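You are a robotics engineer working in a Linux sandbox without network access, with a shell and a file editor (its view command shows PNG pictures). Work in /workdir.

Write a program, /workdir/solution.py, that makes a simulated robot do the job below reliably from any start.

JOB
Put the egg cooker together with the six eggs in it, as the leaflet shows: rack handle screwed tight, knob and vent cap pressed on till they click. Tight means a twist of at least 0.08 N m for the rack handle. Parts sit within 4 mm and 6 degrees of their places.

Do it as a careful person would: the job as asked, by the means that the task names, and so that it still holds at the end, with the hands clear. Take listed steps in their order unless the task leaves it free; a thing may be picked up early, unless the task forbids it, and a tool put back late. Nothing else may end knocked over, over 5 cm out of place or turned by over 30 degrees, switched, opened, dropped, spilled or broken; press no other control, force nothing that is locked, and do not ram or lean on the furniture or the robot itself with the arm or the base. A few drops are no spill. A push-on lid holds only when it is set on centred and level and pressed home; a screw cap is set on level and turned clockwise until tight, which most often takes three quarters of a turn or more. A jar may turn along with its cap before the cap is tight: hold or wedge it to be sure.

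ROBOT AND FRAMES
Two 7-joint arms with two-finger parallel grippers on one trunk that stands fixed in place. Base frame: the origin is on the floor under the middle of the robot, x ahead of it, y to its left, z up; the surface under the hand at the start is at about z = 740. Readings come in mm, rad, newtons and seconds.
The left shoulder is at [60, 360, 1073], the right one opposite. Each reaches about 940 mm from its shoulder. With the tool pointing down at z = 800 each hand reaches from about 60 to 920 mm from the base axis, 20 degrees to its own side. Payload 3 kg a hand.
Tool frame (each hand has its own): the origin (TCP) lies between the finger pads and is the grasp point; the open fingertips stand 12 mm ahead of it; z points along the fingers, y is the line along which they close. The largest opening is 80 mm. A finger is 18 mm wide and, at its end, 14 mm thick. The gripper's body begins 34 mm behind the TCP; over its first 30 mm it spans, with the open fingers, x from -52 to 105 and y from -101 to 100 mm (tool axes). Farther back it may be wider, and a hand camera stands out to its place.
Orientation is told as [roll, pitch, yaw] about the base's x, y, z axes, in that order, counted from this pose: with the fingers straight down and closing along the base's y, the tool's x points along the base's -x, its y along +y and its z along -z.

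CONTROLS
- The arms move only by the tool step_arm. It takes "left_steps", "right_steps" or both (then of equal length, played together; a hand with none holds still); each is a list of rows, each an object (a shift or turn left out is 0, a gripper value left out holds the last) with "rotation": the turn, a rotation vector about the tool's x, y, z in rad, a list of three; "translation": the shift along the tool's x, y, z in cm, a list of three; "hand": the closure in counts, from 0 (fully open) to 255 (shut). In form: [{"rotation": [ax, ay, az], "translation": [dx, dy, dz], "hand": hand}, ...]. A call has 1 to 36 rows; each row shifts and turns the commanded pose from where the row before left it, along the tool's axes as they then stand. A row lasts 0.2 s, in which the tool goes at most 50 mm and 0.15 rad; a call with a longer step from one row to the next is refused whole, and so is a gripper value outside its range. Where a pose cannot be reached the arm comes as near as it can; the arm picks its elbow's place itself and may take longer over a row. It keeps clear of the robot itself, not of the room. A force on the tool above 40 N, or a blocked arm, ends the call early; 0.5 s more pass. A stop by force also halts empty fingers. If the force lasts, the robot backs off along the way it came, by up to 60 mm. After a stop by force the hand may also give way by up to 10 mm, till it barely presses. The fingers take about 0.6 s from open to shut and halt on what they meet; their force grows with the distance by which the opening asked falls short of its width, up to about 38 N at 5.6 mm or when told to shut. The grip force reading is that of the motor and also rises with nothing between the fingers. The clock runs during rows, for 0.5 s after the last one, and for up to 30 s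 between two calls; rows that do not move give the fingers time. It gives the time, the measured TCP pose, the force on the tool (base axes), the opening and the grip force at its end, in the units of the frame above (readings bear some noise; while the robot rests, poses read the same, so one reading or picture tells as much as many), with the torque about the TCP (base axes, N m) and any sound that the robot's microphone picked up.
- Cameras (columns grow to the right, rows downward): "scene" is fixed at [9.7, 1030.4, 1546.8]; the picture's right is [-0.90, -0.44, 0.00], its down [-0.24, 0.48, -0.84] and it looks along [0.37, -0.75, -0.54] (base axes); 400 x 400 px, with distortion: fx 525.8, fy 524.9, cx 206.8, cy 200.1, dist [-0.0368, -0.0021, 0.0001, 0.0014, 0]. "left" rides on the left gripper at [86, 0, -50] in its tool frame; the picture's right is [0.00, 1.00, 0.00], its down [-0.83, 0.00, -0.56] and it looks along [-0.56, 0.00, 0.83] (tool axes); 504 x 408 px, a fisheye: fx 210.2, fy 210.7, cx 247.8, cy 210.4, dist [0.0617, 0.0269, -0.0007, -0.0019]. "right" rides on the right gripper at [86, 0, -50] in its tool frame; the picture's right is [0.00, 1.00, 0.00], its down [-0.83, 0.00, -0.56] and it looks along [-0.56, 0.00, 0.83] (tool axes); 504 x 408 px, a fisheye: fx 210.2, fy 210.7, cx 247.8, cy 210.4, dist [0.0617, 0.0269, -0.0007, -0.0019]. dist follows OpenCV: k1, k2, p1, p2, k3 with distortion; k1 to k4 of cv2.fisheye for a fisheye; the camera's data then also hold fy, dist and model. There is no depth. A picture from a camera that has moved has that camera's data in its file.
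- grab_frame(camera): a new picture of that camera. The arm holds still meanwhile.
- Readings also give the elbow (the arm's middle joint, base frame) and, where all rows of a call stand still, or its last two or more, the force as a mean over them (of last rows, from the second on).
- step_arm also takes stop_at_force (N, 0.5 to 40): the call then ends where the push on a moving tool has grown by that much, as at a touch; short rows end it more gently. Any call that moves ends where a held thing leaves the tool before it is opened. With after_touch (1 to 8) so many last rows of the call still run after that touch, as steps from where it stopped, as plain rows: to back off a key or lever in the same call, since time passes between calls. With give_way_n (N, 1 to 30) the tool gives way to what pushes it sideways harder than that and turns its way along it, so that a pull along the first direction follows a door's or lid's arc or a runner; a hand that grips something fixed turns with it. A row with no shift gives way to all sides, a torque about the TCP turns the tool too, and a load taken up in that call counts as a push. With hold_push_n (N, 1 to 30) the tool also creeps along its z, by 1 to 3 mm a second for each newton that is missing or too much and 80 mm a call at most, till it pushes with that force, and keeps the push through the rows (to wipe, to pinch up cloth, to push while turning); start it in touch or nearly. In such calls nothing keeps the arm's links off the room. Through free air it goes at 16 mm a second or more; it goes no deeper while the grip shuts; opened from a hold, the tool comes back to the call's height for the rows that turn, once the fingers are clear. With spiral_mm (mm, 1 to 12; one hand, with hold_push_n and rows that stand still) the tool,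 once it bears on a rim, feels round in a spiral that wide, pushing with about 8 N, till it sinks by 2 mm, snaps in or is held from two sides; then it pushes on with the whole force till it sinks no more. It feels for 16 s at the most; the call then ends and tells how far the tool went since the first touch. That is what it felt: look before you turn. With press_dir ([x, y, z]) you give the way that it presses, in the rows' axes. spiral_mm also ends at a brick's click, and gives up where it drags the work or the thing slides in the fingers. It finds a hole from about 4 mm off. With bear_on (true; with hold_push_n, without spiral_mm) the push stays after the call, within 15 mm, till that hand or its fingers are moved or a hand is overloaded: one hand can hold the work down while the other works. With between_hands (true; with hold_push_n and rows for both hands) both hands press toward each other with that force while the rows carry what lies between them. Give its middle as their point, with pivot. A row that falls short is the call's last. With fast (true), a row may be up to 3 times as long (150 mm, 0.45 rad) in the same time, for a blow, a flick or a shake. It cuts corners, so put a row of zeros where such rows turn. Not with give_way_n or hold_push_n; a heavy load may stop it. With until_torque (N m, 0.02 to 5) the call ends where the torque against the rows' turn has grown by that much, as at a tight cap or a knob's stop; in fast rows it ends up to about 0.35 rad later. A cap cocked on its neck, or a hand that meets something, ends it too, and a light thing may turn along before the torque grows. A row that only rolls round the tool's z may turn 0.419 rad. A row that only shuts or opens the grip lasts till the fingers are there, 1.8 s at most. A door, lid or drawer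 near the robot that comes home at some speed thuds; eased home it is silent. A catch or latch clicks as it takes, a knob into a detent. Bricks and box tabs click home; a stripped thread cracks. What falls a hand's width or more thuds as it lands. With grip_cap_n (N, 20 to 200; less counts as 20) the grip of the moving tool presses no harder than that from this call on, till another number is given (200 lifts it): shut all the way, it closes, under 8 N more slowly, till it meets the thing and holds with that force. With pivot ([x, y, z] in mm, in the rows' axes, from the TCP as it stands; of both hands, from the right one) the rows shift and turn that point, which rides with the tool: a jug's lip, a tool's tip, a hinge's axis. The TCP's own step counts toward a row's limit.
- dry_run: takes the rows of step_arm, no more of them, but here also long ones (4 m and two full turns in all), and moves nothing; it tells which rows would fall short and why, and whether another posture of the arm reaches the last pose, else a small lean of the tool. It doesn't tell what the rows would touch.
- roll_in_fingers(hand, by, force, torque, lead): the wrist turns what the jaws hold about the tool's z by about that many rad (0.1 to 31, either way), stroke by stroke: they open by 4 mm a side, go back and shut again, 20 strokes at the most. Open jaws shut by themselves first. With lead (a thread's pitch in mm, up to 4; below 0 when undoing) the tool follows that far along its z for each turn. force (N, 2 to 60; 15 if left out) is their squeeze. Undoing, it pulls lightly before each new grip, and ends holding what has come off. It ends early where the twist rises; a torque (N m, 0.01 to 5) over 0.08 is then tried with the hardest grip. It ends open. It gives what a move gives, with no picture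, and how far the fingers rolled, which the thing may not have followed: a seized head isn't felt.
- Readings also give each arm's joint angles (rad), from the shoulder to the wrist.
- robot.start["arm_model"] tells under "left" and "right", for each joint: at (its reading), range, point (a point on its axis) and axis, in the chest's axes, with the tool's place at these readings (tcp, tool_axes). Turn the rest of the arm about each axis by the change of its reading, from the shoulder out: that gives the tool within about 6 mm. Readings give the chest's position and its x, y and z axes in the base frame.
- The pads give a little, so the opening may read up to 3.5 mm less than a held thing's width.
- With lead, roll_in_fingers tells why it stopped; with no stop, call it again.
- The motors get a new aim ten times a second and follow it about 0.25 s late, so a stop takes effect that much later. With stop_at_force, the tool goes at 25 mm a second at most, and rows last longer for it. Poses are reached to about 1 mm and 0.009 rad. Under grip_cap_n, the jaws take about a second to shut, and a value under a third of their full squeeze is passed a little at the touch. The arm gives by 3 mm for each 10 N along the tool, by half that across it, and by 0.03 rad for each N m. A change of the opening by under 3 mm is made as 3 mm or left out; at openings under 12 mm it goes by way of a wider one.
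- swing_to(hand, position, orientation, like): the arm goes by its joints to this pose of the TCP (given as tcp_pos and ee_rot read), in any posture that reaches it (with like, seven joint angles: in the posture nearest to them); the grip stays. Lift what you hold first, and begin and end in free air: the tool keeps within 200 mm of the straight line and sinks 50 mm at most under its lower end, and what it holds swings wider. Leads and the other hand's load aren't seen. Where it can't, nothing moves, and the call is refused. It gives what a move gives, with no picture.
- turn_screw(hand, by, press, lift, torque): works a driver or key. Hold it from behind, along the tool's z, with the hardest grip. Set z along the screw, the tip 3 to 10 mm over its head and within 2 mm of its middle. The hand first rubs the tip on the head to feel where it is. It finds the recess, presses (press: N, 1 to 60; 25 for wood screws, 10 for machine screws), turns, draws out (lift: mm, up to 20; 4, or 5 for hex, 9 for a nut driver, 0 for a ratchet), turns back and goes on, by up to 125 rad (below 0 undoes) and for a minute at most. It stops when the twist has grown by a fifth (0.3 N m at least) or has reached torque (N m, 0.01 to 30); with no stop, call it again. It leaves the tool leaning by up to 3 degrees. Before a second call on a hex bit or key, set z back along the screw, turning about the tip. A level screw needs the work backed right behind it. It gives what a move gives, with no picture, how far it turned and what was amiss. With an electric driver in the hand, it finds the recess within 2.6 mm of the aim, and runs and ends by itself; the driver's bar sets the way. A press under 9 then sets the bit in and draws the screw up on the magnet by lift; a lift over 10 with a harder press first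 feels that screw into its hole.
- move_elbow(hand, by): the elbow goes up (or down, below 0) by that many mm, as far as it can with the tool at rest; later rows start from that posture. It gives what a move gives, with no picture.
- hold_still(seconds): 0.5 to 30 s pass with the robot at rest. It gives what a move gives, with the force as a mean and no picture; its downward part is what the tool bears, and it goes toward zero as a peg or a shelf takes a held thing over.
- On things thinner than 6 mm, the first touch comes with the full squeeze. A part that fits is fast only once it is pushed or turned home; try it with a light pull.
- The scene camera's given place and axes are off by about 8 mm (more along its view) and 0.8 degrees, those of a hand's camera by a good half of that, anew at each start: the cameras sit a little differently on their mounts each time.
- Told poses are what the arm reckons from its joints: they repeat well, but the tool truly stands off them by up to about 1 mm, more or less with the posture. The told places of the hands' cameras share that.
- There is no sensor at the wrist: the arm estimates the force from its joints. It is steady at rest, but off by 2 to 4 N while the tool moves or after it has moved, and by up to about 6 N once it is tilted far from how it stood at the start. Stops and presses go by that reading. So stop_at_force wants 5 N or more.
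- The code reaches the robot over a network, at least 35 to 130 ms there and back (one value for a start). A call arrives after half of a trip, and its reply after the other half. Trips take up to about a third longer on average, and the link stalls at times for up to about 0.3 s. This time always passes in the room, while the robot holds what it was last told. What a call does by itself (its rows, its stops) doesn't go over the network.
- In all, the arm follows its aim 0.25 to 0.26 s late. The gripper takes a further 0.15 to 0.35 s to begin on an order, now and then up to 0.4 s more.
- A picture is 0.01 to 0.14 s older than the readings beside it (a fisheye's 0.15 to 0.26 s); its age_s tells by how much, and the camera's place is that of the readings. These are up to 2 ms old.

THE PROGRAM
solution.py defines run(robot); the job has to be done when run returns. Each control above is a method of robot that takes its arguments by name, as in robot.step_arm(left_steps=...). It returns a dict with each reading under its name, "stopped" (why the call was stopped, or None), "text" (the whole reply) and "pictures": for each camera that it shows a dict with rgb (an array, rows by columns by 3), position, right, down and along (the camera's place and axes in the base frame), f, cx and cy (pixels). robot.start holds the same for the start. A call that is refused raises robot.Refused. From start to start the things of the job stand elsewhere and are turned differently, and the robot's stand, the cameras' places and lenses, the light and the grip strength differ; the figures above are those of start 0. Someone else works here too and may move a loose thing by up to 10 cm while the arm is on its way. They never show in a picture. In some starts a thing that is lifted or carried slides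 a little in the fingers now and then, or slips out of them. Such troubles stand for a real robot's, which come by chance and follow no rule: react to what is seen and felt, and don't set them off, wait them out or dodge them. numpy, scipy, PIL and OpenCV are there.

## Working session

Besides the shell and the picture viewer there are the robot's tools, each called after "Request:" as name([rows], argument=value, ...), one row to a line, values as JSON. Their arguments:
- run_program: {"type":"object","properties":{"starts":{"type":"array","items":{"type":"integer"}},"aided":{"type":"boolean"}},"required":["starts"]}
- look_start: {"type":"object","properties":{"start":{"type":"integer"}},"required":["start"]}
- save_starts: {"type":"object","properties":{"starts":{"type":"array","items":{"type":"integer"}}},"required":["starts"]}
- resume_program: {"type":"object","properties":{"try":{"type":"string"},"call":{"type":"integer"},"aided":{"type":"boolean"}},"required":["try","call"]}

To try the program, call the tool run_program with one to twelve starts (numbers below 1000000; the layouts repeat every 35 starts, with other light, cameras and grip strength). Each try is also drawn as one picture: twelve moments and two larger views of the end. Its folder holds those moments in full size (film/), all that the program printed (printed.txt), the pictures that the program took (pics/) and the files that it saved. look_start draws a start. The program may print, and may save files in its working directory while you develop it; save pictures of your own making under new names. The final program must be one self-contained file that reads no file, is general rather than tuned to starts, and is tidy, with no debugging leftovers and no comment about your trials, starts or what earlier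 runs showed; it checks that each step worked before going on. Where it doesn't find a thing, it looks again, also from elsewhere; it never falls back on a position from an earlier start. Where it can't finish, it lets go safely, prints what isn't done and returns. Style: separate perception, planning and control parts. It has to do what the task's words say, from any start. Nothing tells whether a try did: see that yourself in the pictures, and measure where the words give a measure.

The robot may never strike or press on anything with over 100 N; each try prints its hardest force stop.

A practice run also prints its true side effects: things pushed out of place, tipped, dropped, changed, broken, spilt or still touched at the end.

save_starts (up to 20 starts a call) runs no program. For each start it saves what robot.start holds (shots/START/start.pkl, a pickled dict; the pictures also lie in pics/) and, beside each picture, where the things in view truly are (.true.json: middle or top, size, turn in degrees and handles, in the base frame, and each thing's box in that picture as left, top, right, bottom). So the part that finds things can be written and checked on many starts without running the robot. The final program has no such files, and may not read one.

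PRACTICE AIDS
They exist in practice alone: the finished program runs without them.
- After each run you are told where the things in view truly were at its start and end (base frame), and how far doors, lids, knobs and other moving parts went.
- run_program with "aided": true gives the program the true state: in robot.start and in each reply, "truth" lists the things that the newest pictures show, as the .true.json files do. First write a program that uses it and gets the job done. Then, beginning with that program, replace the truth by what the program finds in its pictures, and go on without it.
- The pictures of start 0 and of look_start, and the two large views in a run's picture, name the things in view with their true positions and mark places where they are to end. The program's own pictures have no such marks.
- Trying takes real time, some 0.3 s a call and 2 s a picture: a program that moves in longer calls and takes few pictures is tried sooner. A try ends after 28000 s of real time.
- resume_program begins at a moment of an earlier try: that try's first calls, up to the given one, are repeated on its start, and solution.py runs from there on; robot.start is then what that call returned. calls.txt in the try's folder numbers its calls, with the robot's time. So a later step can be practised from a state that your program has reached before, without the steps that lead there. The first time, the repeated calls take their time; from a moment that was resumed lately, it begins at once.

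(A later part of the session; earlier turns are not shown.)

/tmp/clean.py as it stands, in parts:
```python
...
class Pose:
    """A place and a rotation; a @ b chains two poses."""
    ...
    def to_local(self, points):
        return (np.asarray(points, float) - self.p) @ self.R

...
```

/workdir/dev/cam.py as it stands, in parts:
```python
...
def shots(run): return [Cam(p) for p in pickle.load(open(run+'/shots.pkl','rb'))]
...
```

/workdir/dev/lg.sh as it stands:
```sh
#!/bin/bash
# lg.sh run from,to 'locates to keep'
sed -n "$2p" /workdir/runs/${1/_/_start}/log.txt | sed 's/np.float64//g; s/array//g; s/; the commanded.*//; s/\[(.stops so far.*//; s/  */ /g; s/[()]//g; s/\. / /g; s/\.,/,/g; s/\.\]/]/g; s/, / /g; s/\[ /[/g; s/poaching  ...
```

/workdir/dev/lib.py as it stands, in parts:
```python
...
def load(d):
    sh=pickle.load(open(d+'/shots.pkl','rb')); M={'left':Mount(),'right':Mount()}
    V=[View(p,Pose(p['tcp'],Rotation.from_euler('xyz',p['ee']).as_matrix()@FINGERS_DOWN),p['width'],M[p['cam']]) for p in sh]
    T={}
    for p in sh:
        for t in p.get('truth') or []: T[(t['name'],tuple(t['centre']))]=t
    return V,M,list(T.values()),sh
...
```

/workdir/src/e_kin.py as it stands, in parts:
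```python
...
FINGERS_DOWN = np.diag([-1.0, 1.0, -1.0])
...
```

Request:
run_program(starts=[89,90,91,92,93,105,106,107,108,109,110,111], aided=true)

```text
start 89: the program ran to its end; ended at 4191 s after 1455 calls; force stops 7, the hardest at 46 N; side effects: ec egg0 broken; ec egg1 broken; picture: runs/025_start89/film.png
truly, at the start (base frame, mm): egg cooker base middle [427.0, -7.0, 768.0], turned -94.0 degrees; egg rack middle [395.0, 244.0, 765.0], turned -171.0 degrees; fresh egg middle [368.0, -220.0, 772.0], turned -90.0 degrees; fresh egg middle [440.0, -220.0, 772.0], turned -90.0 degrees; fresh egg middle [368.0, -282.0, 772.0], turned -90.0 degrees; fresh egg middle [440.0, -282.0, 772.0], turned -90.0 degrees; fresh egg middle [368.0, -344.0, 772.0], turned -90.0 degrees; fresh egg middle [465.0, -431.0, 761.0], turned 5.0 degrees; upper tier middle [592.0, 240.0, 799.0], turned -92.0 degrees; poaching cup middle [719.0, 262.0, 756.0], turned -91.0 degrees; poaching cup middle [604.0, 89.0, 756.0], turned -87.0 degrees; poaching cup middle [602.0, -36.0, 756.0], turned -82.0 degrees; poaching cup middle [702.0, -85.0, 756.0], turned -32.0 degrees; cooker lid middle [644.0, -269.0, 778.0], turned -65.0 degrees; water beaker middle [482.0, -162.0, 773.0], turned -90.0 degrees; rack handle middle [318.0, -160.0, 752.0], turned -89.0 degrees
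truly, at the end (base frame, mm): egg cooker base middle [426.0, -8.0, 768.0], turned -94.0 degrees; egg rack middle [458.0, -11.0, 805.0], turned -93.0 degrees; fresh egg middle [5546.0, -18301.0, -60000.0], turned -83.0 degrees; fresh egg middle [5546.0, -19301.0, -60000.0], turned -10.0 degrees; fresh egg middle [423.0, -9.0, 813.0], turned -176.0 degrees; fresh egg middle [426.0, 50.0, 813.0], turned -25.0 degrees; fresh egg middle [493.0, -14.0, 813.0], turned -142.0 degrees; fresh egg middle [496.0, 46.0, 813.0], turned -29.0 degrees; upper tier middle [592.0, 240.0, 799.0], turned -92.0 degrees; poaching cup middle [719.0, 262.0, 756.0], turned -91.0 degrees; poaching cup middle [604.0, 89.0, 756.0], turned -87.0 degrees; poaching cup middle [602.0, -36.0, 756.0], turned -82.0 degrees; poaching cup middle [702.0, -85.0, 756.0], turned -32.0 degrees; cooker lid middle [644.0, -269.0, 778.0], turned -65.0 degrees; water beaker middle [342.0, -42.0, 787.0], turned -133.0 degrees; rack handle middle [458.0, -11.0, 843.0], turned -83.0 degrees
Stopped: there is no way to go on with the egg. Not in place: egg, upper tier, poaching cup, lid, vent cap.

start 90: the program ran to its end; ended at 1342 s after 597 calls; force stops 0; side effects: none; picture: runs/025_start90/film.png
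truly, at the start (base frame, mm): egg cooker base middle [547.0, -10.0, 768.0], turned -90.0 degrees; egg rack middle [498.0, 311.0, 765.0], turned 72.0 degrees; fresh egg middle [483.0, -216.0, 772.0], turned -90.0 degrees; fresh egg middle [555.0, -216.0, 772.0], turned -90.0 degrees; fresh egg middle [483.0, -278.0, 772.0], turned -90.0 degrees; fresh egg middle [555.0, -278.0, 772.0], turned -90.0 degrees; fresh egg middle [483.0, -340.0, 772.0], turned -90.0 degrees; fresh egg middle [555.0, -340.0, 772.0], turned -90.0 degrees; upper tier middle [755.0, 243.0, 799.0], turned -108.0 degrees; poaching cup middle [715.0, 66.0, 756.0], turned -166.0 degrees; poaching cup middle [726.0, -15.0, 756.0], turned -96.0 degrees; poaching cup middle [712.0, -94.0, 756.0], turned -97.0 degrees; poaching cup middle [810.0, -63.0, 756.0], turned -103.0 degrees; cooker lid middle [702.0, -280.0, 778.0], turned -83.0 degrees; water beaker middle [533.0, 160.0, 773.0], turned 8.0 degrees; rack handle middle [452.0, -155.0, 762.0], turned -89.0 degrees
truly, at the end (base frame, mm): egg cooker base middle [546.0, -9.0, 768.0], turned -90.0 degrees; egg rack middle [580.0, -8.0, 805.0], turned 90.0 degrees; fresh egg middle [544.0, 51.0, 813.0], turned -54.0 degrees; fresh egg middle [545.0, -9.0, 813.0], turned 171.0 degrees; fresh egg middle [615.0, -68.0, 812.0], turned 180.0 degrees; fresh egg middle [614.0, 51.0, 812.0], turned -31.0 degrees; fresh egg middle [545.0, -69.0, 813.0], turned -104.0 degrees; fresh egg middle [614.0, -8.0, 813.0], turned -98.0 degrees; upper tier middle [579.0, -8.0, 847.0], turned -90.0 degrees; poaching cup middle [547.0, 42.0, 878.0], turned 112.0 degrees; poaching cup middle [545.0, -59.0, 878.0], turned -94.0 degrees; poaching cup middle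 [611.0, 41.0, 878.0], turned 164.0 degrees; poaching cup middle [612.0, -58.0, 878.0], turned -120.0 degrees; cooker lid middle [579.0, -7.0, 914.0], turned -90.0 degrees; water beaker middle [464.0, -50.0, 787.0], turned 9.0 degrees; steam vent cap middle [579.0, -7.0, 954.0], turned 106.0 degrees

start 91: the program ran to its end; ended at 1563 s after 609 calls; force stops 0; side effects: none; picture: runs/025_start91/film.png
truly, at the start (base frame, mm): egg cooker base middle [403.0, 39.0, 768.0], turned -91.0 degrees; egg rack middle [351.0, 293.0, 765.0], turned 178.0 degrees; fresh egg middle [288.0, -117.0, 768.0], turned 24.0 degrees; fresh egg middle [409.0, -187.0, 772.0], turned -93.0 degrees; fresh egg middle [334.0, -245.0, 772.0], turned -93.0 degrees; fresh egg middle [406.0, -249.0, 772.0], turned -93.0 degrees; fresh egg middle [253.0, -280.0, 768.0], turned -53.0 degrees; fresh egg middle [403.0, -311.0, 772.0], turned -93.0 degrees; upper tier middle [542.0, 290.0, 799.0], turned -92.0 degrees; poaching cup middle [564.0, 124.0, 756.0], turned 11.0 degrees; poaching cup middle [682.0, -102.0, 756.0], turned 125.0 degrees; poaching cup middle [567.0, -50.0, 756.0], turned -90.0 degrees; poaching cup middle [685.0, 233.0, 756.0], turned 87.0 degrees; cooker lid middle [541.0, -196.0, 778.0], turned 93.0 degrees; water beaker middle [432.0, -112.0, 773.0], turned -90.0 degrees; rack handle middle [379.0, -110.0, 752.0], turned -137.0 degrees
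truly, at the end (base frame, mm): egg cooker base middle [405.0, 37.0, 768.0], turned -90.0 degrees; egg rack middle [436.0, 37.0, 805.0], turned -90.0 degrees; fresh egg middle [401.0, 37.0, 813.0], turned -118.0 degrees; fresh egg middle [472.0, 37.0, 813.0], turned 24.0 degrees; fresh egg middle [402.0, 97.0, 813.0], turned -175.0 degrees; fresh egg middle [472.0, 97.0, 813.0], turned -123.0 degrees; fresh egg middle [471.0, -23.0, 813.0], turned 126.0 degrees; fresh egg middle [402.0, -23.0, 813.0], turned -117.0 degrees; upper tier middle [438.0, 36.0, 847.0], turned -90.0 degrees; poaching cup middle [406.0, 86.0, 878.0], turned -30.0 degrees; poaching cup middle [472.0, 86.0, 878.0], turned 129.0 degrees; poaching cup middle [406.0, -14.0, 878.0], turned 7.0 degrees; poaching cup middle [471.0, -15.0, 878.0], turned 87.0 degrees; cooker lid middle [439.0, 35.0, 914.0], turned 90.0 degrees; water beaker middle [322.0, -3.0, 787.0], turned -110.0 degrees; steam vent cap middle [439.0, 35.0, 954.0], turned -128.0 degrees

start 92: the program ran to its end; ended at 1230 s after 504 calls; force stops 0; side effects: none; picture: runs/025_start92/film.png
truly, at the start (base frame, mm): egg cooker base middle [611.0, -54.0, 768.0], turned -90.0 degrees; egg rack middle [525.0, 217.0, 765.0], turned -89.0 degrees; fresh egg middle [535.0, -276.0, 772.0], turned -102.0 degrees; fresh egg middle [606.0, -291.0, 772.0], turned -102.0 degrees; fresh egg middle [522.0, -337.0, 772.0], turned -102.0 degrees; fresh egg middle [593.0, -352.0, 772.0], turned -102.0 degrees; fresh egg middle [509.0, -397.0, 772.0], turned -102.0 degrees; fresh egg middle [580.0, -412.0, 772.0], turned -102.0 degrees; upper tier middle [738.0, 214.0, 799.0], turned 89.0 degrees; poaching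 cup middle [790.0, 42.0, 756.0], turned -94.0 degrees; poaching cup middle [767.0, -60.0, 756.0], turned -90.0 degrees; poaching cup middle [814.0, -146.0, 756.0], turned 100.0 degrees; poaching cup middle [883.0, -275.0, 756.0], turned 104.0 degrees; cooker lid middle [737.0, -322.0, 778.0], turned -88.0 degrees; water beaker middle [844.0, -39.0, 773.0], turned -166.0 degrees; rack handle middle [568.0, -196.0, 752.0], turned 159.0 degrees
truly, at the end (base frame, mm): egg cooker base middle [611.0, -54.0, 768.0], turned -90.0 degrees; egg rack middle [643.0, -53.0, 805.0], turned -89.0 degrees; fresh egg middle [679.0, -113.0, 813.0], turned -69.0 degrees; fresh egg middle [677.0, 7.0, 813.0], turned -31.0 degrees; fresh egg middle [609.0, -114.0, 813.0], turned -178.0 degrees; fresh egg middle [607.0, 6.0, 812.0], turned -30.0 degrees; fresh egg middle [608.0, -54.0, 813.0], turned 66.0 degrees; upper tier middle [643.0, -55.0, 847.0], turned 90.0 degrees; poaching cup middle [676.0, -4.0, 878.0], turned -109.0 degrees; poaching cup middle [676.0, -105.0, 878.0], turned -59.0 degrees; poaching cup middle [610.0, -105.0, 878.0], turned 106.0 degrees; poaching cup middle [608.0, -5.0, 878.0], turned 109.0 degrees; cooker lid middle [642.0, -56.0, 914.0], turned -90.0 degrees; water beaker middle [529.0, -94.0, 787.0], turned -100.0 degrees; steam vent cap middle [642.0, -56.0, 954.0], turned -115.0 degrees; timer knob middle [533.0, -16.0, 779.0], turned -1.0 degrees

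start 93: the program ran to its end; ended at 1024 s after 435 calls; force stops 0; side effects: none; picture: runs/025_start93/film.png
truly, at the start (base frame, mm): egg cooker base middle [504.0, 48.0, 768.0], turned -94.0 degrees; egg rack middle [457.0, 290.0, 765.0], turned -87.0 degrees; fresh egg middle [673.0, 64.0, 768.0], turned 156.0 degrees; fresh egg middle [505.0, -184.0, 772.0], turned -95.0 degrees; fresh egg middle [428.0, -240.0, 772.0], turned -95.0 degrees; fresh egg middle [500.0, -246.0, 772.0], turned -95.0 degrees; fresh egg middle [347.0, -296.0, 768.0], turned -118.0 degrees; fresh egg middle [495.0, -308.0, 772.0], turned -95.0 degrees; upper tier middle [620.0, 311.0, 799.0], turned -90.0 degrees; poaching cup middle [677.0, 157.0, 756.0], turned -96.0 degrees; poaching cup middle [766.0, 163.0, 756.0], turned 73.0 degrees; poaching cup middle [683.0, -68.0, 756.0], turned -105.0 degrees; poaching cup middle [781.0, -21.0, 756.0], turned -82.0 degrees; cooker lid middle [634.0, -223.0, 778.0], turned -88.0 degrees; water beaker middle [795.0, -97.0, 773.0], turned 75.0 degrees; rack handle middle [440.0, -103.0, 752.0], turned -167.0 degrees
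truly, at the end (base frame, mm): egg cooker base middle [506.0, 46.0, 768.0], turned -93.0 degrees; egg rack middle [538.0, 43.0, 805.0], turned -93.0 degrees; fresh egg middle [573.0, 41.0, 813.0], turned 153.0 degrees; fresh egg middle [501.0, -15.0, 813.0], turned -119.0 degrees; fresh egg middle [571.0, -19.0, 813.0], turned -134.0 degrees; fresh egg middle [576.0, 101.0, 813.0], turned -99.0 degrees; fresh egg middle [503.0, 45.0, 813.0], turned 51.0 degrees; fresh egg middle [506.0, 104.0, 813.0], turned 127.0 degrees; upper tier middle [538.0, 43.0, 847.0], turned -94.0 degrees; poaching cup middle [575.0, 91.0, 878.0], turned -100.0 degrees; poaching cup middle [567.0, -10.0, 878.0], turned 68.0 degrees; poaching cup middle [503.0, -6.0, 878.0], turned -48.0 degrees; poaching cup middle [508.0, 96.0, 878.0], turned -114.0 degrees; cooker lid middle [539.0, 41.0, 914.0], turned -94.0 degrees; water beaker middle [422.0, 11.0, 787.0], turned 71.0 degrees; steam vent cap middle [539.0, 41.0, 954.0], turned -159.0 degrees

start 105: the program ran to its end; ended at 949 s after 397 calls; force stops 0; side effects: pk dye was pushed out of place; picture: runs/025_start105/film.png
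truly, at the start (base frame, mm): egg cooker base middle [447.0, -60.0, 768.0], turned -90.0 degrees; egg rack middle [400.0, 242.0, 765.0], turned -32.0 degrees; fresh egg middle [523.0, -288.0, 768.0], turned -126.0 degrees; fresh egg middle [440.0, -270.0, 772.0], turned -90.0 degrees; fresh egg middle [325.0, -234.0, 768.0], turned 74.0 degrees; fresh egg middle [510.0, -363.0, 768.0], turned -99.0 degrees; fresh egg middle [368.0, -394.0, 772.0], turned -90.0 degrees; fresh egg middle [440.0, -394.0, 772.0], turned -90.0 degrees; upper tier middle [647.0, 210.0, 799.0], turned 172.0 degrees; poaching cup middle [699.0, 73.0, 756.0], turned 172.0 degrees; poaching cup middle [611.0, -12.0, 756.0], turned -67.0 degrees; poaching cup middle [619.0, -133.0, 756.0], turned -97.0 degrees; poaching cup middle [731.0, -86.0, 756.0], turned 23.0 degrees; cooker lid middle [675.0, -305.0, 778.0], turned -81.0 degrees; water beaker middle [441.0, -202.0, 773.0], turned -85.0 degrees; rack handle middle [379.0, -185.0, 752.0], turned 109.0 degrees
truly, at the end (base frame, mm): egg cooker base middle [448.0, -60.0, 768.0], turned -90.0 degrees; egg rack middle [482.0, -61.0, 805.0], turned -90.0 degrees; fresh egg middle [517.0, -61.0, 812.0], turned 180.0 degrees; fresh egg middle [517.0, -121.0, 813.0], turned -28.0 degrees; fresh egg middle [448.0, -122.0, 812.0], turned 1.0 degrees; fresh egg middle [448.0, -61.0, 813.0], turned -87.0 degrees; fresh egg middle [448.0, -3.0, 813.0], turned 120.0 degrees; fresh egg middle [517.0, -2.0, 812.0], turned 29.0 degrees; upper tier middle [647.0, 210.0, 799.0], turned 172.0 degrees; poaching cup middle [699.0, 73.0, 756.0], turned 172.0 degrees; poaching cup middle [611.0, -12.0, 756.0], turned -67.0 degrees; poaching cup middle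 [619.0, -133.0, 756.0], turned -97.0 degrees; poaching cup middle [731.0, -86.0, 756.0], turned 23.0 degrees; cooker lid middle [675.0, -305.0, 778.0], turned -81.0 degrees; water beaker middle [367.0, -110.0, 789.0], turned -146.0 degrees; rack handle middle [482.0, -61.0, 843.0], turned -178.0 degrees
Stopped: there is no way to go on with the egg. Not in place: egg, upper tier, poaching cup, lid, vent cap.

start 106: the program ran to its end; ended at 993 s after 413 calls; force stops 0; side effects: none; picture: runs/025_start106/film.png
truly, at the start (base frame, mm): egg cooker base middle [398.0, 90.0, 768.0], turned -90.0 degrees; egg rack middle [357.0, 372.0, 765.0], turned -30.0 degrees; fresh egg middle [318.0, -120.0, 772.0], turned -90.0 degrees; fresh egg middle [390.0, -120.0, 772.0], turned -90.0 degrees; fresh egg middle [359.0, -309.0, 768.0], turned -91.0 degrees; fresh egg middle [390.0, -182.0, 772.0], turned -90.0 degrees; fresh egg middle [247.0, -286.0, 768.0], turned 109.0 degrees; fresh egg middle [390.0, -244.0, 772.0], turned -90.0 degrees; upper tier middle [598.0, 366.0, 799.0], turned 67.0 degrees; poaching cup middle [565.0, 182.0, 756.0], turned -99.0 degrees; poaching cup middle [592.0, 96.0, 756.0], turned -95.0 degrees; poaching cup middle [646.0, -79.0, 756.0], turned -179.0 degrees; poaching cup middle [600.0, 8.0, 756.0], turned 152.0 degrees; cooker lid middle [585.0, -231.0, 778.0], turned -3.0 degrees; water beaker middle [450.0, -87.0, 773.0], turned -85.0 degrees; rack handle middle [307.0, -52.0, 762.0], turned -104.0 degrees
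truly, at the end (base frame, mm): egg cooker base middle [396.0, 90.0, 768.0], turned -89.0 degrees; egg rack middle [429.0, 89.0, 805.0], turned -89.0 degrees; fresh egg middle [394.0, 88.0, 812.0], turned -178.0 degrees; fresh egg middle [395.0, 28.0, 813.0], turned -109.0 degrees; fresh egg middle [465.0, 30.0, 813.0], turned -128.0 degrees; fresh egg middle [464.0, 89.0, 813.0], turned 178.0 degrees; upper tier middle [429.0, 90.0, 847.0], turned 91.0 degrees; poaching cup middle [462.0, 141.0, 878.0], turned -109.0 degrees; poaching cup middle [463.0, 41.0, 878.0], turned -107.0 degrees; poaching cup middle [398.0, 39.0, 878.0], turned -155.0 degrees; poaching cup middle [395.0, 139.0, 878.0], turned 151.0 degrees; cooker lid middle [430.0, 90.0, 914.0], turned 91.0 degrees; water beaker middle [315.0, 48.0, 787.0], turned -85.0 degrees; steam vent cap middle [430.0, 90.0, 954.0], turned -111.0 degrees; timer knob middle [317.0, 127.0, 779.0], turned 10.0 degrees; yolk ball middle [489.0, 542.0, 755.0], turned -90.0 degrees

start 107: the program ran to its end; ended at 1163 s after 481 calls; force stops 0; side effects: none; picture: runs/025_start107/film.png
truly, at the start (base frame, mm): egg cooker base middle [497.0, 61.0, 768.0], turned -86.0 degrees; egg rack middle [469.0, 297.0, 765.0], turned -90.0 degrees; fresh egg middle [425.0, -176.0, 772.0], turned -87.0 degrees; fresh egg middle [497.0, -172.0, 772.0], turned -87.0 degrees; fresh egg middle [428.0, -237.0, 772.0], turned -87.0 degrees; fresh egg middle [500.0, -234.0, 772.0], turned -87.0 degrees; fresh egg middle [431.0, -299.0, 772.0], turned -87.0 degrees; fresh egg middle [776.0, -180.0, 768.0], turned -151.0 degrees; upper tier middle [635.0, 293.0, 799.0], turned -92.0 degrees; poaching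 cup middle [770.0, 286.0, 756.0], turned -110.0 degrees; poaching cup middle [684.0, 77.0, 756.0], turned -175.0 degrees; poaching cup middle [677.0, -15.0, 756.0], turned -92.0 degrees; poaching cup middle [786.0, -40.0, 756.0], turned -5.0 degrees; cooker lid middle [637.0, -222.0, 778.0], turned -88.0 degrees; water beaker middle [510.0, -95.0, 773.0], turned -80.0 degrees; rack handle middle [393.0, -98.0, 752.0], turned 116.0 degrees
truly, at the end (base frame, mm): egg cooker base middle [496.0, 64.0, 768.0], turned -87.0 degrees; egg rack middle [528.0, 64.0, 805.0], turned -87.0 degrees; fresh egg middle [497.0, 2.0, 813.0], turned -18.0 degrees; fresh egg middle [567.0, 7.0, 813.0], turned -68.0 degrees; fresh egg middle [489.0, 122.0, 813.0], turned -173.0 degrees; fresh egg middle [493.0, 62.0, 813.0], turned 25.0 degrees; fresh egg middle [563.0, 66.0, 813.0], turned -127.0 degrees; upper tier middle [530.0, 66.0, 847.0], turned -88.0 degrees; poaching cup middle [561.0, 117.0, 878.0], turned -106.0 degrees; poaching cup middle [500.0, 15.0, 878.0], turned -163.0 degrees; poaching cup middle [565.0, 18.0, 878.0], turned -90.0 degrees; poaching cup middle [495.0, 115.0, 878.0], turned -16.0 degrees; cooker lid middle [530.0, 67.0, 914.0], turned -88.0 degrees; water beaker middle [416.0, 20.0, 787.0], turned -47.0 degrees; steam vent cap middle [530.0, 67.0, 954.0], turned -5.0 degrees; timer knob middle [416.0, 98.0, 779.0], turned -26.0 degrees

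start 108: the program ran to its end; ended at 1180 s after 503 calls; force stops 0; side effects: none; picture: runs/025_start108/film.png
truly, at the start (base frame, mm): egg cooker base middle [555.0, -4.0, 768.0], turned -89.0 degrees; egg rack middle [504.0, 262.0, 765.0], turned -81.0 degrees; fresh egg middle [449.0, -229.0, 772.0], turned -90.0 degrees; fresh egg middle [521.0, -229.0, 772.0], turned -90.0 degrees; fresh egg middle [449.0, -291.0, 772.0], turned -90.0 degrees; fresh egg middle [521.0, -291.0, 772.0], turned -90.0 degrees; fresh egg middle [449.0, -353.0, 772.0], turned -90.0 degrees; fresh egg middle [521.0, -353.0, 772.0], turned -90.0 degrees; upper tier middle [696.0, 241.0, 799.0], turned -99.0 degrees; poaching cup middle [729.0, 81.0, 756.0], turned 9.0 degrees; poaching cup middle [716.0, -5.0, 756.0], turned -91.0 degrees; poaching cup middle [808.0, -33.0, 756.0], turned 108.0 degrees; poaching cup middle [817.0, -122.0, 756.0], turned 89.0 degrees; cooker lid middle [687.0, -272.0, 778.0], turned -88.0 degrees; water beaker middle [571.0, -155.0, 773.0], turned 28.0 degrees; rack handle middle [502.0, -148.0, 752.0], turned -16.0 degrees
truly, at the end (base frame, mm): egg cooker base middle [553.0, -3.0, 768.0], turned -90.0 degrees; egg rack middle [585.0, -4.0, 805.0], turned -90.0 degrees; fresh egg middle [550.0, -4.0, 813.0], turned 178.0 degrees; fresh egg middle [621.0, -64.0, 813.0], turned -57.0 degrees; fresh egg middle [550.0, 56.0, 813.0], turned -11.0 degrees; fresh egg middle [620.0, 56.0, 813.0], turned -97.0 degrees; fresh egg middle [551.0, -64.0, 813.0], turned -32.0 degrees; fresh egg middle [620.0, -4.0, 812.0], turned -89.0 degrees; upper tier middle [587.0, -4.0, 847.0], turned -90.0 degrees; poaching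 cup middle [554.0, 46.0, 878.0], turned 23.0 degrees; poaching cup middle [619.0, -53.0, 878.0], turned 76.0 degrees; poaching cup middle [620.0, 48.0, 878.0], turned 112.0 degrees; poaching cup middle [554.0, -55.0, 878.0], turned 107.0 degrees; cooker lid middle [588.0, -5.0, 914.0], turned -90.0 degrees; water beaker middle [473.0, -43.0, 787.0], turned 59.0 degrees; steam vent cap middle [588.0, -5.0, 954.0], turned 79.0 degrees

start 109: the program ran to its end; ended at 862 s after 380 calls; force stops 1, the hardest at 40 N; side effects: none; picture: runs/025_start109/film.png
truly, at the start (base frame, mm): egg cooker base middle [481.0, -42.0, 768.0], turned -87.0 degrees; egg rack middle [449.0, 189.0, 765.0], turned -82.0 degrees; fresh egg middle [403.0, -291.0, 772.0], turned -95.0 degrees; fresh egg middle [475.0, -298.0, 772.0], turned -95.0 degrees; fresh egg middle [397.0, -353.0, 772.0], turned -95.0 degrees; fresh egg middle [469.0, -360.0, 772.0], turned -95.0 degrees; fresh egg middle [391.0, -415.0, 772.0], turned -95.0 degrees; fresh egg middle [463.0, -421.0, 772.0], turned -95.0 degrees; upper tier middle [700.0, 205.0, 799.0], turned 81.0 degrees; poaching cup middle [649.0, 24.0, 756.0], turned -103.0 degrees; poaching cup middle [659.0, -56.0, 756.0], turned -87.0 degrees; poaching cup middle [663.0, -135.0, 756.0], turned -91.0 degrees; poaching cup middle [746.0, -144.0, 756.0], turned -32.0 degrees; cooker lid middle [668.0, -345.0, 778.0], turned -83.0 degrees; water beaker middle [763.0, 57.0, 773.0], turned 2.0 degrees; rack handle middle [441.0, -207.0, 752.0], turned -19.0 degrees
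truly, at the end (base frame, mm): egg cooker base middle [481.0, -44.0, 768.0], turned -86.0 degrees; egg rack middle [514.0, -42.0, 805.0], turned -85.0 degrees; fresh egg middle [554.0, -99.0, 813.0], turned -74.0 degrees; fresh egg middle [548.0, -39.0, 812.0], turned -115.0 degrees; fresh egg middle [473.0, 14.0, 812.0], turned -25.0 degrees; fresh egg middle [479.0, -45.0, 813.0], turned 69.0 degrees; fresh egg middle [484.0, -105.0, 813.0], turned -111.0 degrees; upper tier middle [515.0, -41.0, 847.0], turned 94.0 degrees; poaching cup middle [551.0, -90.0, 878.0], turned -104.0 degrees; poaching cup middle [544.0, 11.0, 878.0], turned -69.0 degrees; poaching cup middle [486.0, -93.0, 878.0], turned -102.0 degrees; poaching cup middle [479.0, 6.0, 878.0], turned -44.0 degrees; cooker lid middle [516.0, -42.0, 914.0], turned -86.0 degrees; water beaker middle [402.0, -90.0, 787.0], turned 15.0 degrees; steam vent cap middle [516.0, -42.0, 954.0], turned 58.0 degrees; timer knob middle [400.0, -11.0, 779.0], turned -42.0 degrees

start 110: the program ran to its end; ended at 1824 s after 736 calls; force stops 0; side effects: none; picture: runs/025_start110/film.png
truly, at the start (base frame, mm): egg cooker base middle [547.0, -60.0, 768.0], turned -90.0 degrees; egg rack middle [489.0, 195.0, 765.0], turned -88.0 degrees; fresh egg middle [483.0, -296.0, 772.0], turned -93.0 degrees; fresh egg middle [555.0, -300.0, 772.0], turned -93.0 degrees; fresh egg middle [480.0, -358.0, 772.0], turned -93.0 degrees; fresh egg middle [552.0, -361.0, 772.0], turned -93.0 degrees; fresh egg middle [477.0, -420.0, 772.0], turned -93.0 degrees; fresh egg middle [549.0, -423.0, 772.0], turned -93.0 degrees; upper tier middle [700.0, 164.0, 799.0], turned -4.0 degrees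; poaching cup middle [775.0, 24.0, 756.0], turned -113.0 degrees; poaching cup middle [711.0, -109.0, 756.0], turned 46.0 degrees; poaching cup middle [820.0, -314.0, 756.0], turned 71.0 degrees; poaching cup middle [806.0, -139.0, 756.0], turned -88.0 degrees; cooker lid middle [687.0, -322.0, 778.0], turned -88.0 degrees; water beaker middle [569.0, -222.0, 773.0], turned -93.0 degrees; rack handle middle [514.0, -218.0, 752.0], turned 83.0 degrees
truly, at the end (base frame, mm): egg cooker base middle [547.0, -60.0, 768.0], turned -90.0 degrees; egg rack middle [580.0, -60.0, 805.0], turned -90.0 degrees; fresh egg middle [545.0, -60.0, 813.0], turned 27.0 degrees; fresh egg middle [614.0, 0.0, 813.0], turned -166.0 degrees; fresh egg middle [544.0, 0.0, 813.0], turned -173.0 degrees; fresh egg middle [615.0, -120.0, 812.0], turned -60.0 degrees; fresh egg middle [545.0, -121.0, 813.0], turned -104.0 degrees; upper tier middle [580.0, -60.0, 847.0], turned -90.0 degrees; poaching cup middle [548.0, -111.0, 878.0], turned -100.0 degrees; poaching cup middle [548.0, -10.0, 878.0], turned 71.0 degrees; poaching cup middle [613.0, -111.0, 878.0], turned 68.0 degrees; poaching cup middle [612.0, -10.0, 878.0], turned -88.0 degrees; cooker lid middle [579.0, -59.0, 914.0], turned -90.0 degrees; water beaker middle [466.0, -100.0, 787.0], turned -91.0 degrees; steam vent cap middle [579.0, -59.0, 954.0], turned -86.0 degrees; timer knob middle [469.0, -22.0, 779.0], turned 61.0 degrees

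start 111: the program ran to its end; ended at 1153 s after 475 calls; force stops 0; side effects: none; picture: runs/025_start111/film.png
truly, at the start (base frame, mm): egg cooker base middle [590.0, 10.0, 768.0], turned -80.0 degrees; egg rack middle [573.0, 253.0, 765.0], turned -83.0 degrees; fresh egg middle [489.0, -167.0, 768.0], turned 63.0 degrees; fresh egg middle [605.0, -222.0, 772.0], turned -89.0 degrees; fresh egg middle [534.0, -286.0, 772.0], turned -89.0 degrees; fresh egg middle [555.0, -156.0, 768.0], turned 179.0 degrees; fresh egg middle [535.0, -348.0, 772.0], turned -89.0 degrees; fresh egg middle [607.0, -346.0, 772.0], turned -89.0 degrees; upper tier middle [777.0, 251.0, 799.0], turned -8.0 degrees; poaching cup middle [859.0, -2.0, 756.0], turned 125.0 degrees; poaching cup middle [771.0, 6.0, 756.0], turned -95.0 degrees; poaching cup middle [770.0, -102.0, 756.0], turned -66.0 degrees; poaching cup middle [867.0, -136.0, 756.0], turned -1.0 degrees; cooker lid middle [737.0, -272.0, 778.0], turned -88.0 degrees; water beaker middle [627.0, -147.0, 773.0], turned -90.0 degrees; rack handle middle [462.0, -247.0, 752.0], turned 155.0 degrees
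truly, at the end (base frame, mm): egg cooker base middle [590.0, 10.0, 768.0], turned -79.0 degrees; egg rack middle [622.0, 15.0, 805.0], turned -78.0 degrees; fresh egg middle [656.0, 22.0, 812.0], turned 132.0 degrees; fresh egg middle [575.0, 67.0, 812.0], turned 161.0 degrees; fresh egg middle [588.0, 8.0, 813.0], turned -90.0 degrees; fresh egg middle [668.0, -37.0, 813.0], turned 47.0 degrees; fresh egg middle [600.0, -51.0, 813.0], turned -95.0 degrees; upper tier middle [623.0, 17.0, 847.0], turned -79.0 degrees; poaching cup middle [665.0, -27.0, 878.0], turned 112.0 degrees; poaching cup middle [646.0, 72.0, 878.0], turned -85.0 degrees; poaching cup middle [600.0, -38.0, 878.0], turned -22.0 degrees; poaching cup middle [582.0, 58.0, 878.0], turned 145.0 degrees; cooker lid middle [623.0, 18.0, 914.0], turned -79.0 degrees; water beaker middle [517.0, -45.0, 787.0], turned -89.0 degrees; steam vent cap middle [623.0, 18.0, 954.0], turned 21.0 degrees; timer knob middle [506.0, 33.0, 779.0], turned -29.0 degrees
```

```bash
cd /workdir; dev/lg.sh 025_105 1,900 'LEAN' 140 | tail -n +12 | cut -c1-170 | head -90
```

```text
[26] SEATED rack handle True [0.5 -0.4 3.5] 1.8 q3 -0.246
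[27] roll 18.012 True [480.2 -60.4 860.2] None
[28] plan egg seat right 23.6 [18.0 [524 -287 770] 10 30 4.5 [516 -61 815] 10 -29]
[29-31] SEATED egg True [0 0.2 0.43] 2.7 q3 -0.49
[32] LEAN 3.3
 plan egg seat right 22.4 [9.0 [508 -362 772] 20 -20 6.0 [444 -61 817] 20 1]
[33-35] SEATED egg True [1.6 0.3 -0.17] 1.0 q3 -0.852
[36] LEAN 0.8
 plan egg seat right 24.7 [6.0 [440 -270 776] 0 10 12.0 [517 -119 818] 0 81]
[37-39] SEATED egg True [0.2 0.7 -0.47] 0.8 q3 -0.157
[40] LEAN 0.8
 plan egg seat left 24.1 [18.0 [326 -234 773] 10 -31 9.0 [447 -121 818] 10 -109]
[41-43] SEATED egg True [-1.2 0.6 -0.37] 1.3 q3 0.607
[44] LEAN 1.6
 plan egg seat right 23.4 [6.0 [441 -393 776] 0 -3 12.0 [515 -0 818] 0 101]
[45-47] SEATED egg True [-0.1 0.5 0.03] 0.9 q3 0.452
[48] LEAN 0.5
 plan egg seat right 20.8 [4.5 [370 -393 776] 10 -9 9.0 [443 -1 818] 10 121]
[49-51] pressed False [-1.2 -4.4 9.8]
[52] pressed False [0.3 -3 9.9]
 T! the egg doesn't go into its seat
[53] replanned None
 T! the egg can't be set down as it lies in the fingers
[54-56] guesses egg [0.12 [536 108 761] 90]
[57-60] ENDS [31 7] [-0.3 -0.85 0.42]
 EXAMINED egg 0.13 [536 108 761] [547 98.4 761.2] 65
[61-70] guesses egg [0.77 [370 -392 769] 26 0.19 [603 -78 755] 83 0.09 [960 315 768] 15 0.09 [572 -561 764] 90]
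[71-74] EXAMINED egg 0.75 [370 -392 769] [370.6 -391.6 771.9] 21
 plan egg seat left 19.2 [6.0 [370 -391 777] 11 -80 9.0 [444 -2 821] 10 -230]
[75-77] SEATED egg True [-1.4 1.7 -3.97] 2.4 q3 0.309
[78] LEAN 16.5
 plan egg seat left 22.4 [9.0 [450 -5 823] 13 -59 6.0 [449 -2 823] 30 -59]
[79][80] T! the rack isn't where it was
[81-86] EXAMINED egg 0.74 [446 -1 817] [448.5 -2.5 811.6] 6
[87][88] T! there is no way to go on with the egg
[89-100] T! there is no way to go on with the egg
[101][102] T! there is no way to go on with the egg
[103][104] T! there is no way to go on with the egg
[105][106] T! there is no way to go on with the egg
[107-118] T! there is no way to go on with the egg
```

```bash
cd /workdir; n=$(grep -n "shot 48 " runs/025_start105/log.txt | cut -d: -f1); m=$(grep -n "shot 54 " runs/025_start105/log.txt | cut -d: -f1); sed -n "$n,${m}p" runs/025_start105/log.txt | sed 's/np.float64//g; s/array//g' | cut -c1-200; cat dev/crop.py | head -20
```

```text
#191 shot 48 right 
>   locate rack 0.47 [-0.2  0.3 -0.4] [ 0.  -0.  -0.1]
>   lean 0.88 0.2
>   locate rack 0.64 [-0.5 -1.1  0.9] [0.  0.  0.1]
>   lean 0.72 0.4
> LEAN 0.5
> plan egg seat right 20.8 [(4.5, ([ 370., -393.,  776.]), 10, -9), (9.0, ([443.,  -1., 818.]), 10, 121)]
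#192 step r 35  t472.2 [369.5, -393.0, 822.1] [0.1, 10.3, -9.4] F [0.3, -0.9, 2.0] w 53.0 g 0.0  
#193 shot 49 right 
>   locate egg 0.86 [-0.4 -0.4  0.2] [0.  0.  0.1]
#194 step r 2  t473.3 [370.0, -393.6, 818.6] [0.1, 10.3, -9.5] F [1.1, -1.0, 1.6] w 53.0 g 0.2  
#195 step r 10 {'stop_at_force': 8} t475.9 [370.1, -394.3, 776.7] [0.1, 9.8, -9.4] F [-0.6, -1.1, 1.6] w 53.0 g 0.1  
#196 step r 1 {'grip_cap_n': 20} t477.4 [370.1, -394.1, 776.6] [0.1, 9.8, -9.4] F [-0.5, -0.9, 1.8] w 41.1 g 18.2  
#197 step r 4  t478.8 [370.0, -394.1, 791.9] [0.1, 9.8, -9.4] F [-1.6, -1.5, 0.3] w 41.1 g 17.5  
#198 step r 29  t485.4 [437.7, 7.4, 839.9] [-0.1, 10.2, 121.0] F [-1.5, -2.0, 1.3] w 41.1 g 15.3  
#199 step r 2  t486.4 [438.2, 8.5, 842.1] [0.4, 9.9, 121.5] F [0.2, -1.4, 0.2] w 41.1 g 15.8  
#200 shot 50 right 
>   held egg [0.38 0.37 0.23] [ 2.3 -0.2 -1.5] [0.3 0.3 0.1]
>   locate rack 0.38 [1.4 0.4 1.3] [-0.   0.   0.8]
#201 step r 3  t487.9 [441.5, 1.5, 831.2] [0.9, 9.7, 121.6] F [-3.2, -4.0, 4.2] w 41.1 g 14.7  
#202 step r 14 {'stop_at_force': 5} t489.0 [441.4, 1.2, 831.1] [0.8, 9.7, 121.6] F [-0.7, -2.2, 1.8] w 41.1 g 15.6 stopped in row 2 (right hand): touch 
#203 step r 14 {'stop_at_force': 5} t490.0 [441.5, 1.4, 831.1] [0.8, 9.7, 121.6] F [-1.0, -1.6, 0.5] w 41.1 g 15.6 stopped in row 2 (right hand): touch 
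>   touch 13.6
#204 step r 5  t491.6 [436.9, 9.8, 846.1] [0.7, 9.7, 121.6] F [-0.8, -1.3, 1.2] w 41.1 g 14.7  
#205 step r 2  t492.6 [437.6, 8.5, 841.8] [0.4, 10.0, 121.6] F [-1.4, -1.3, 1.8] w 41.1 g 15.2  
#206 shot 51 right 
>   held egg [0.41 0.26 0.1 ] [-0.2 -0.1 -0.2] [-0.2  0.1 -0. ]
>   locate rack 0.4 [ 0.7 -0.5  1.2] [ 0.  -0.  -0.3]
#207 step r 3  t494.2 [442.6, 0.7, 831.3] [0.2, 9.6, 121.5] F [-4.8, -0.6, 4.6] w 41.1 g 14.9  
#208 step r 13 {'stop_at_force': 5} t495.5 [442.5, -0.0, 830.7] [0.1, 9.6, 121.5] F [-2.5, -0.2, 2.9] w 41.1 g 15.3 stopped in row 3 (right hand): touch 
#209 step r 13 {'stop_at_force': 5} t496.6 [442.8, 0.3, 830.9] [0.1, 9.6, 121.5] F [-2.5, -1.5, 2.9] w 41.1 g 14.9 stopped in row 2 (right hand): touch 
>   touch 12.3
#210 step r 6 {'hold_push_n': 8, 'press_dir': [-0.16721084248270435, -0.001971841005865199, 0.9859191883715785], 'spiral_mm': 4} t505.5 [442.1, -3.4, 828.4] [-0.2, 8.8, 120.8] F [0.8, 0.6, 1.4] w 41.0
>   pressed False [-1.2 -4.4  9.8]
#211 step r 5  t507.1 [436.4, 4.9, 843.2] [-0.2, 8.8, 120.9] F [-0.8, -3.5, 0.5] w 40.9 g 14.9  
#212 step r 2  t508.1 [438.3, 7.5, 841.9] [0.0, 9.9, 121.4] F [0.7, -3.3, 0.9] w 40.9 g 15.1  
#213 shot 52 right 
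>   held egg [0.43 0.3  0.31] [ 2.2 -0.8 -1.3] [-0.1  0.3 -0. ]
>   locate rack 0.42 [ 0.2 -0.8  0.3] [ 0.  0. -0.]
#214 step r 3  t509.7 [441.8, 0.9, 830.4] [0.7, 9.1, 121.5] F [-0.8, -2.7, 5.5] w 40.9 g 14.6  
#215 step r 14 {'stop_at_force': 5} t510.8 [441.8, 0.7, 830.1] [0.7, 9.1, 121.4] F [0.1, -2.8, 1.9] w 41.0 g 14.4 stopped in row 3 (right hand): touch 
#216 step r 13 {'stop_at_force': 5} t512.0 [441.8, 0.7, 830.1] [0.7, 9.1, 121.4] F [0.0, -2.2, 1.9] w 40.9 g 14.8 stopped in row 3 (right hand): touch 
>   touch 12.8
#217 step r 6 {'hold_push_n': 8, 'press_dir': [-0.15833089983631154, -0.011848348930153407, 0.9873150169954132], 'spiral_mm': 5} t520.0 [442.2, -1.5, 827.2] [0.2, 8.6, 121.1] F [-2.1, 0.6, 0.6] w 41.0
>   pressed False [ 0.3 -3.   9.9]
#218 step r 5  t521.6 [436.6, 7.6, 842.4] [0.2, 8.6, 121.1] F [-2.2, -0.8, 0.7] w 40.9 g 15.1  
> TROUBLE the egg doesn't go into its seat
#219 step r 1  t522.5 [436.7, 7.5, 842.3] [0.2, 8.6, 121.1] F [-2.2, -0.7, 0.4] w 40.9 g 15.1  
#220 step r 31  t529.5 [373.6, -393.1, 795.2] [0.1, 9.1, -9.6] F [-3.1, 0.6, 14.0] w 40.5 g 16.4  
#221 step r 2  t531.0 [374.9, -393.0, 791.8] [0.4, 8.8, -9.5] F [-3.8, 4.1, 17.9] w 41.4 g 15.2  
#222 shot 53 right 
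>   held egg [0.32 0.37 0.37] [-1.4 -0.3  6.2] [ 3.  -5.3  0.7]
>   replanned None
> TROUBLE the egg can't be set down as it lies in the fingers
#223 step r 1  t532.0 [373.5, -393.3, 786.6] [0.5, 9.0, -9.5] F [-1.5, -3.2, 1.4] w 41.4 g 16.1  
#224 step r 25 {'stop_at_force': 5} t533.4 [373.1, -392.9, 784.0] [0.5, 8.9, -9.5] F [-0.7, -1.8, 1.8] w 41.4 g 15.0 stopped in row 4 (right hand): touch 
#225 step r 24 {'stop_at_force': 5} t534.4 [373.3, -392.9, 784.0] [0.5, 8.9, -9.5] F [-1.1, -1.4, 1.1] w 41.4 g 15.6 stopped in row 2 (right hand): touch 
#226 step r 1  t535.6 [373.3, -392.9, 784.0] [0.5, 8.9, -9.5] F [-0.8, -1.9, 0.6] w 48.4 g 0.1  
#227 step r 5  t537.2 [373.5, -393.1, 804.2] [0.5, 8.9, -9.5] F [-0.1, 0.0, 1.2] w 48.4 g 0.2  
#228 step r 3  t538.4 [373.6, -393.2, 828.6] [0.5, 8.9, -9.5] F [-0.9, -0.6, 0.0] w 48.4 g 0.2  
#229 shot 54 right 
exec(open('/workdir/dev/lib.py').read())
# crop.py half k cols run:shot:x,y,z|h ...
half,k,cols=map(int,sys.argv[1:4]); ims=[]; cache={}
for a in sys.argv[4:]:
    r,s,c=a.split(':'); d='/workdir/runs/'+r.replace('_','_start')
    if d not in cache: cache[d]=pickle.load(open(d+'/shots.pkl','rb'))
    p=cache[d][int(s)]; v=View(p,Pose(p['tcp'],Rotation.from_euler('xyz',p['ee']).as_matrix()@FINGERS_DOWN),p['width'],Mount())
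    c=v.hand.to_world([0,0,10]) if c=='h' else np.array(eval(c),float)
    im=draw(v,[],half=half,k=k,centre=c); cv2.putText(im,a,(3,14),0,.45,(255,255,0),1); ims.append(im)
sheet(ims,cols)
```

```bash
cd /workdir; python3 - <<'EOF'
exec(open('/workdir/dev/lib.py').read())
sh=pickle.load(open('/workdir/runs/025_start105/shots.pkl','rb'))
for i in (46,50,51,52,53,76,80):
    p=sh[i]; H=Pose(p['tcp'],Rotation.from_euler('xyz',p['ee']).as_matrix()@FINGERS_DOWN)
    print(i,[(H.to_local(t['centre']).round(1),t['tilt']) for t in p['truth'] if t['name']=='fresh egg' and np.linalg.norm(np.array(t['centre'])-H.p)<35])
EOF
python3 dev/crop.py 100 2 3 025_105:46:h 025_105:50:h 025_105:52:h
```

```text
46 [(array([ 0.8, -0.2,  4. ]), 1)]
50 [(array([-0.9, -0. , 15.2]), 21)]
51 [(array([-0.6, -0.5, 14.9]), 21)]
52 [(array([-0.3, -0.7, 14.1]), 20)]
53 [(array([-0.1, -0.4, 12.9]), 19)]
76 [(array([-1.3, -0.3,  4.7]), 1)]
80 [(array([-1.5,  0.3, 11.4]), 18)]
```

View /workdir/v/a.png

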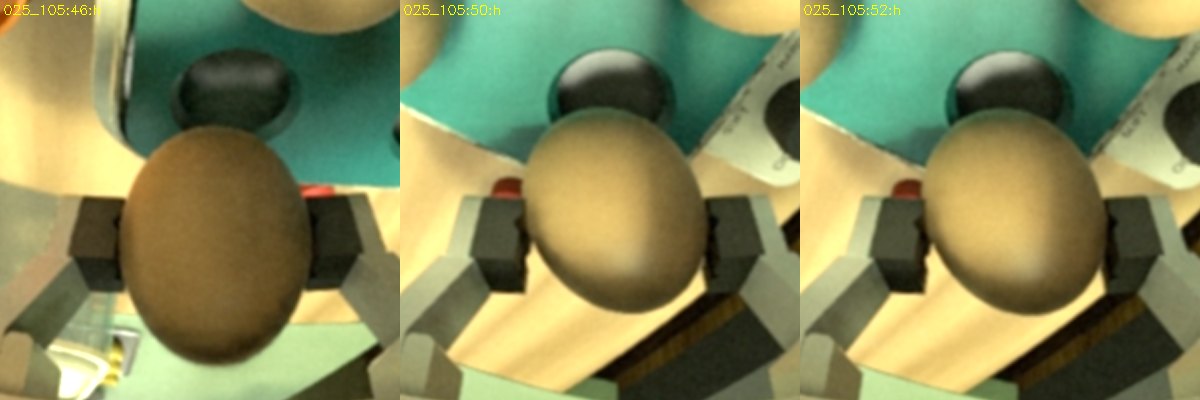

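```bash
cd /workdir; n=$(grep -n "shot 78 " runs/025_start105/log.txt | cut -d: -f1); m=$(grep -n "shot 89 " runs/025_start105/log.txt | cut -d: -f1); sed -n "$n,${m}p" runs/025_start105/log.txt | sed 's/np.float64//g; s/array//g' | grep -v "locate p\|locate lid\|locate upper" | cut -c1-170; python3 - <<'EOF'
import pickle,numpy as np
sh=pickle.load(open('/workdir/runs/025_start105/shots.pkl','rb')); last={}
for i,p in enumerate(sh):
    for t in p['truth'] or []:
        if 'dye' in t['name'] or 'tray' in t['name'] or 'colour' in t['name']:
            if t['name'] not in last or np.linalg.norm(np.array(t['centre'])-last[t['name']])>3: print(i,t['name'],t['centre'],t.get('size'),t['tilt']); last[t['name']]=t['centre']
print({t['name'] for p in sh for t in p['truth'] or []})
print([(t['centre'],t['tilt']) for t in sh[88]['truth'] if t['name']=='fresh egg'])
EOF
```

```text
#295 shot 78 left 
>   locate rack 0.29 [ 1.5 -0.3  1.8] [-0.  -0.   0.3]
>   lean 0.72 0.6
>   locate rack 0.06 [1.6 2.6 0.1] [-0.  -0.   1.5]
>   lean 0.34 16.5
> LEAN 16.5
> plan egg seat left 22.4 [(9.0, ([450.,  -5., 823.]), 13, -59), (6.0, ([449.,  -2., 823.]), 30, -59)]
#296 step l 18  t724.2 [449.7, -5.8, 869.8] [0.0, -13.4, -59.3] F [0.9, 0.8, 0.5] w 53.4 g 0.1  
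#297 shot 79 left 
>   locate egg 0.51 [-5.9  6.6 -0. ] [-0.   0.  -7.3]
#298 step l 2  t725.4 [444.3, 0.8, 865.8] [1.2, -13.6, -60.1] F [2.1, -2.2, 0.6] w 53.4 g 0.1  
#299 step l 10 {'stop_at_force': 8} t728.1 [444.5, 1.7, 822.4] [1.9, -13.4, -60.6] F [2.2, -1.2, 0.4] w 53.4 g 0.1  
#300 step l 1 {'grip_cap_n': 20} t730.0 [444.3, 1.5, 822.6] [1.8, -13.4, -60.6] F [1.6, -1.2, -0.2] w 41.6 g 15.6  
#301 step l 5  t731.6 [439.0, 9.8, 837.3] [1.8, -13.4, -60.6] F [0.2, -0.5, -1.2] w 41.6 g 16.8  
#302 step l 4  t733.0 [444.2, 6.9, 847.1] [-0.1, -30.2, -59.2] F [0.2, -0.2, -1.7] w 41.5 g 16.0  
#303 shot 80 left 
>   held egg [0.3  0.53 0.5 ] [-1.7  0.6  6.5] [ 0.6  0.1 -0.3]
>   locate rack 0.06 [-6.3  2.3  0.2] [-0.   0.  -0.3]
> TROUBLE the rack isn't where it was
#304 step l 1  t734.3 [444.0, 6.8, 847.1] [-0.1, -30.2, -59.2] F [0.5, -0.2, -1.8] w 41.5 g 15.9  
#305 step l 4  t735.7 [441.5, 3.8, 846.1] [2.3, -13.6, -61.0] F [-1.1, 0.9, -1.4] w 41.4 g 16.5  
#306 shot 81 left 
>   held egg [0.77 0.67 0.62] [-0.2  0.6  0.8] [ 0.6  0.1 -0.3]
#307 step l 3  t737.1 [441.2, 3.5, 835.6] [3.3, -13.5, -61.6] F [0.1, 0.0, 0.2] w 41.4 g 15.9  
#308 step l 9 {'stop_at_force': 5} t739.3 [441.6, 3.2, 828.0] [3.3, -13.6, -61.6] F [1.2, -0.7, 1.8] w 41.4 g 16.4 stopped in row 8 (left hand): touch 
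#309 step l 1  t740.5 [441.0, 4.4, 827.8] [3.3, -13.6, -61.6] F [1.0, -0.8, 1.0] w 48.4 g 0.1  
#310 step l 5  t742.1 [440.6, 3.5, 847.9] [3.3, -13.6, -61.6] F [1.5, 0.2, -1.6] w 48.4 g 0.1  
#311 step l 3  t743.3 [440.9, 4.4, 873.1] [3.3, -13.6, -61.6] F [-0.5, 0.2, -1.5] w 48.4 g 0.0  
#312 shot 82 left 
#313 step l 25  t749.3 [460.2, -6.6, 879.8] [0.0, 0.0, 157.7] F [0.5, -0.3, 1.6] w 79.4 g 0.1  
#314 shot 83 left 
#315 step l 9  t751.9 [383.9, -43.1, 880.3] [0.0, -0.1, -145.5] F [1.5, -0.1, 0.3] w 79.4 g 0.0  
#316 shot 84 left 
#317 step l 13  t755.3 [446.0, 15.1, 879.7] [-0.3, 0.2, -88.1] F [1.3, 1.2, 1.5] w 79.4 g 0.0  
#318 shot 85 left 
#319 step l 9  t757.9 [431.9, 6.6, 879.7] [-0.1, -0.3, -30.6] F [0.9, 0.5, -0.1] w 79.4 g 0.1  
#320 shot 86 left 
> EXAMINED egg 0.74 [446.  -1. 817.] [448.5  -2.5 811.6] 6
#321 step l 9  t769.8 [432.2, 6.5, 1019.7] [-0.1, -0.3, -30.7] F [1.6, 1.8, -0.4] w 79.4 g 0.0  
#322 step l 9  t772.4 [445.1, 6.4, 951.4] [-0.1, 5.7, -88.6] F [0.7, 0.5, 3.1] w 79.4 g 0.1  
#323 shot 87 left 
#324 step l 13  t775.8 [444.5, 7.3, 952.1] [0.0, 5.7, 3.6] F [0.4, 0.0, -0.3] w 79.4 g 0.2  
#325 shot 88 left 
>   locate rack 0.34 [-4.7  6.1  0. ] [ 0.   0.  -0.3]
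>   locate base 0.72 [0.3 0.2 0. ] [0.  0.  0.2]
>   locate rack 0.32 [ 0.  -1.2  0. ] [ 0.   0.  -0.4]
>   locate vent cap 0.93 [0.2 0.5 0. ] [ 0.  0. -0.]
>   locate egg 0.92 [-0.3 -0.2  0. ] [ 0.   0.  -1.6]
> TROUBLE there is no way to go on with the egg
#326 step l 5  t781.3 [443.8, 6.8, 1019.8] [0.0, 5.6, 3.5] F [0.5, 0.0, -1.1] w 79.4 g 0.0  
#327 step l 14  t784.9 [481.7, -60.2, 951.1] [0.1, 6.0, -90.7] F [0.6, 0.6, 2.0] w 79.4 g 0.2  
#328 shot 89 left 
{'upper tier', 'fresh egg', 'egg rack', 'poaching cup', 'cooker lid', 'water beaker', 'egg cooker base', 'rack handle'}
[([517.0, -61.0, 812.0], 2), ([517.0, -121.0, 813.0], 4), ([448.0, -122.0, 812.0], 1), ([448.0, -61.0, 813.0], 6), ([448.0, -3.0, 813.0], 7), ([517.0, -2.0, 812.0], 3)]
```

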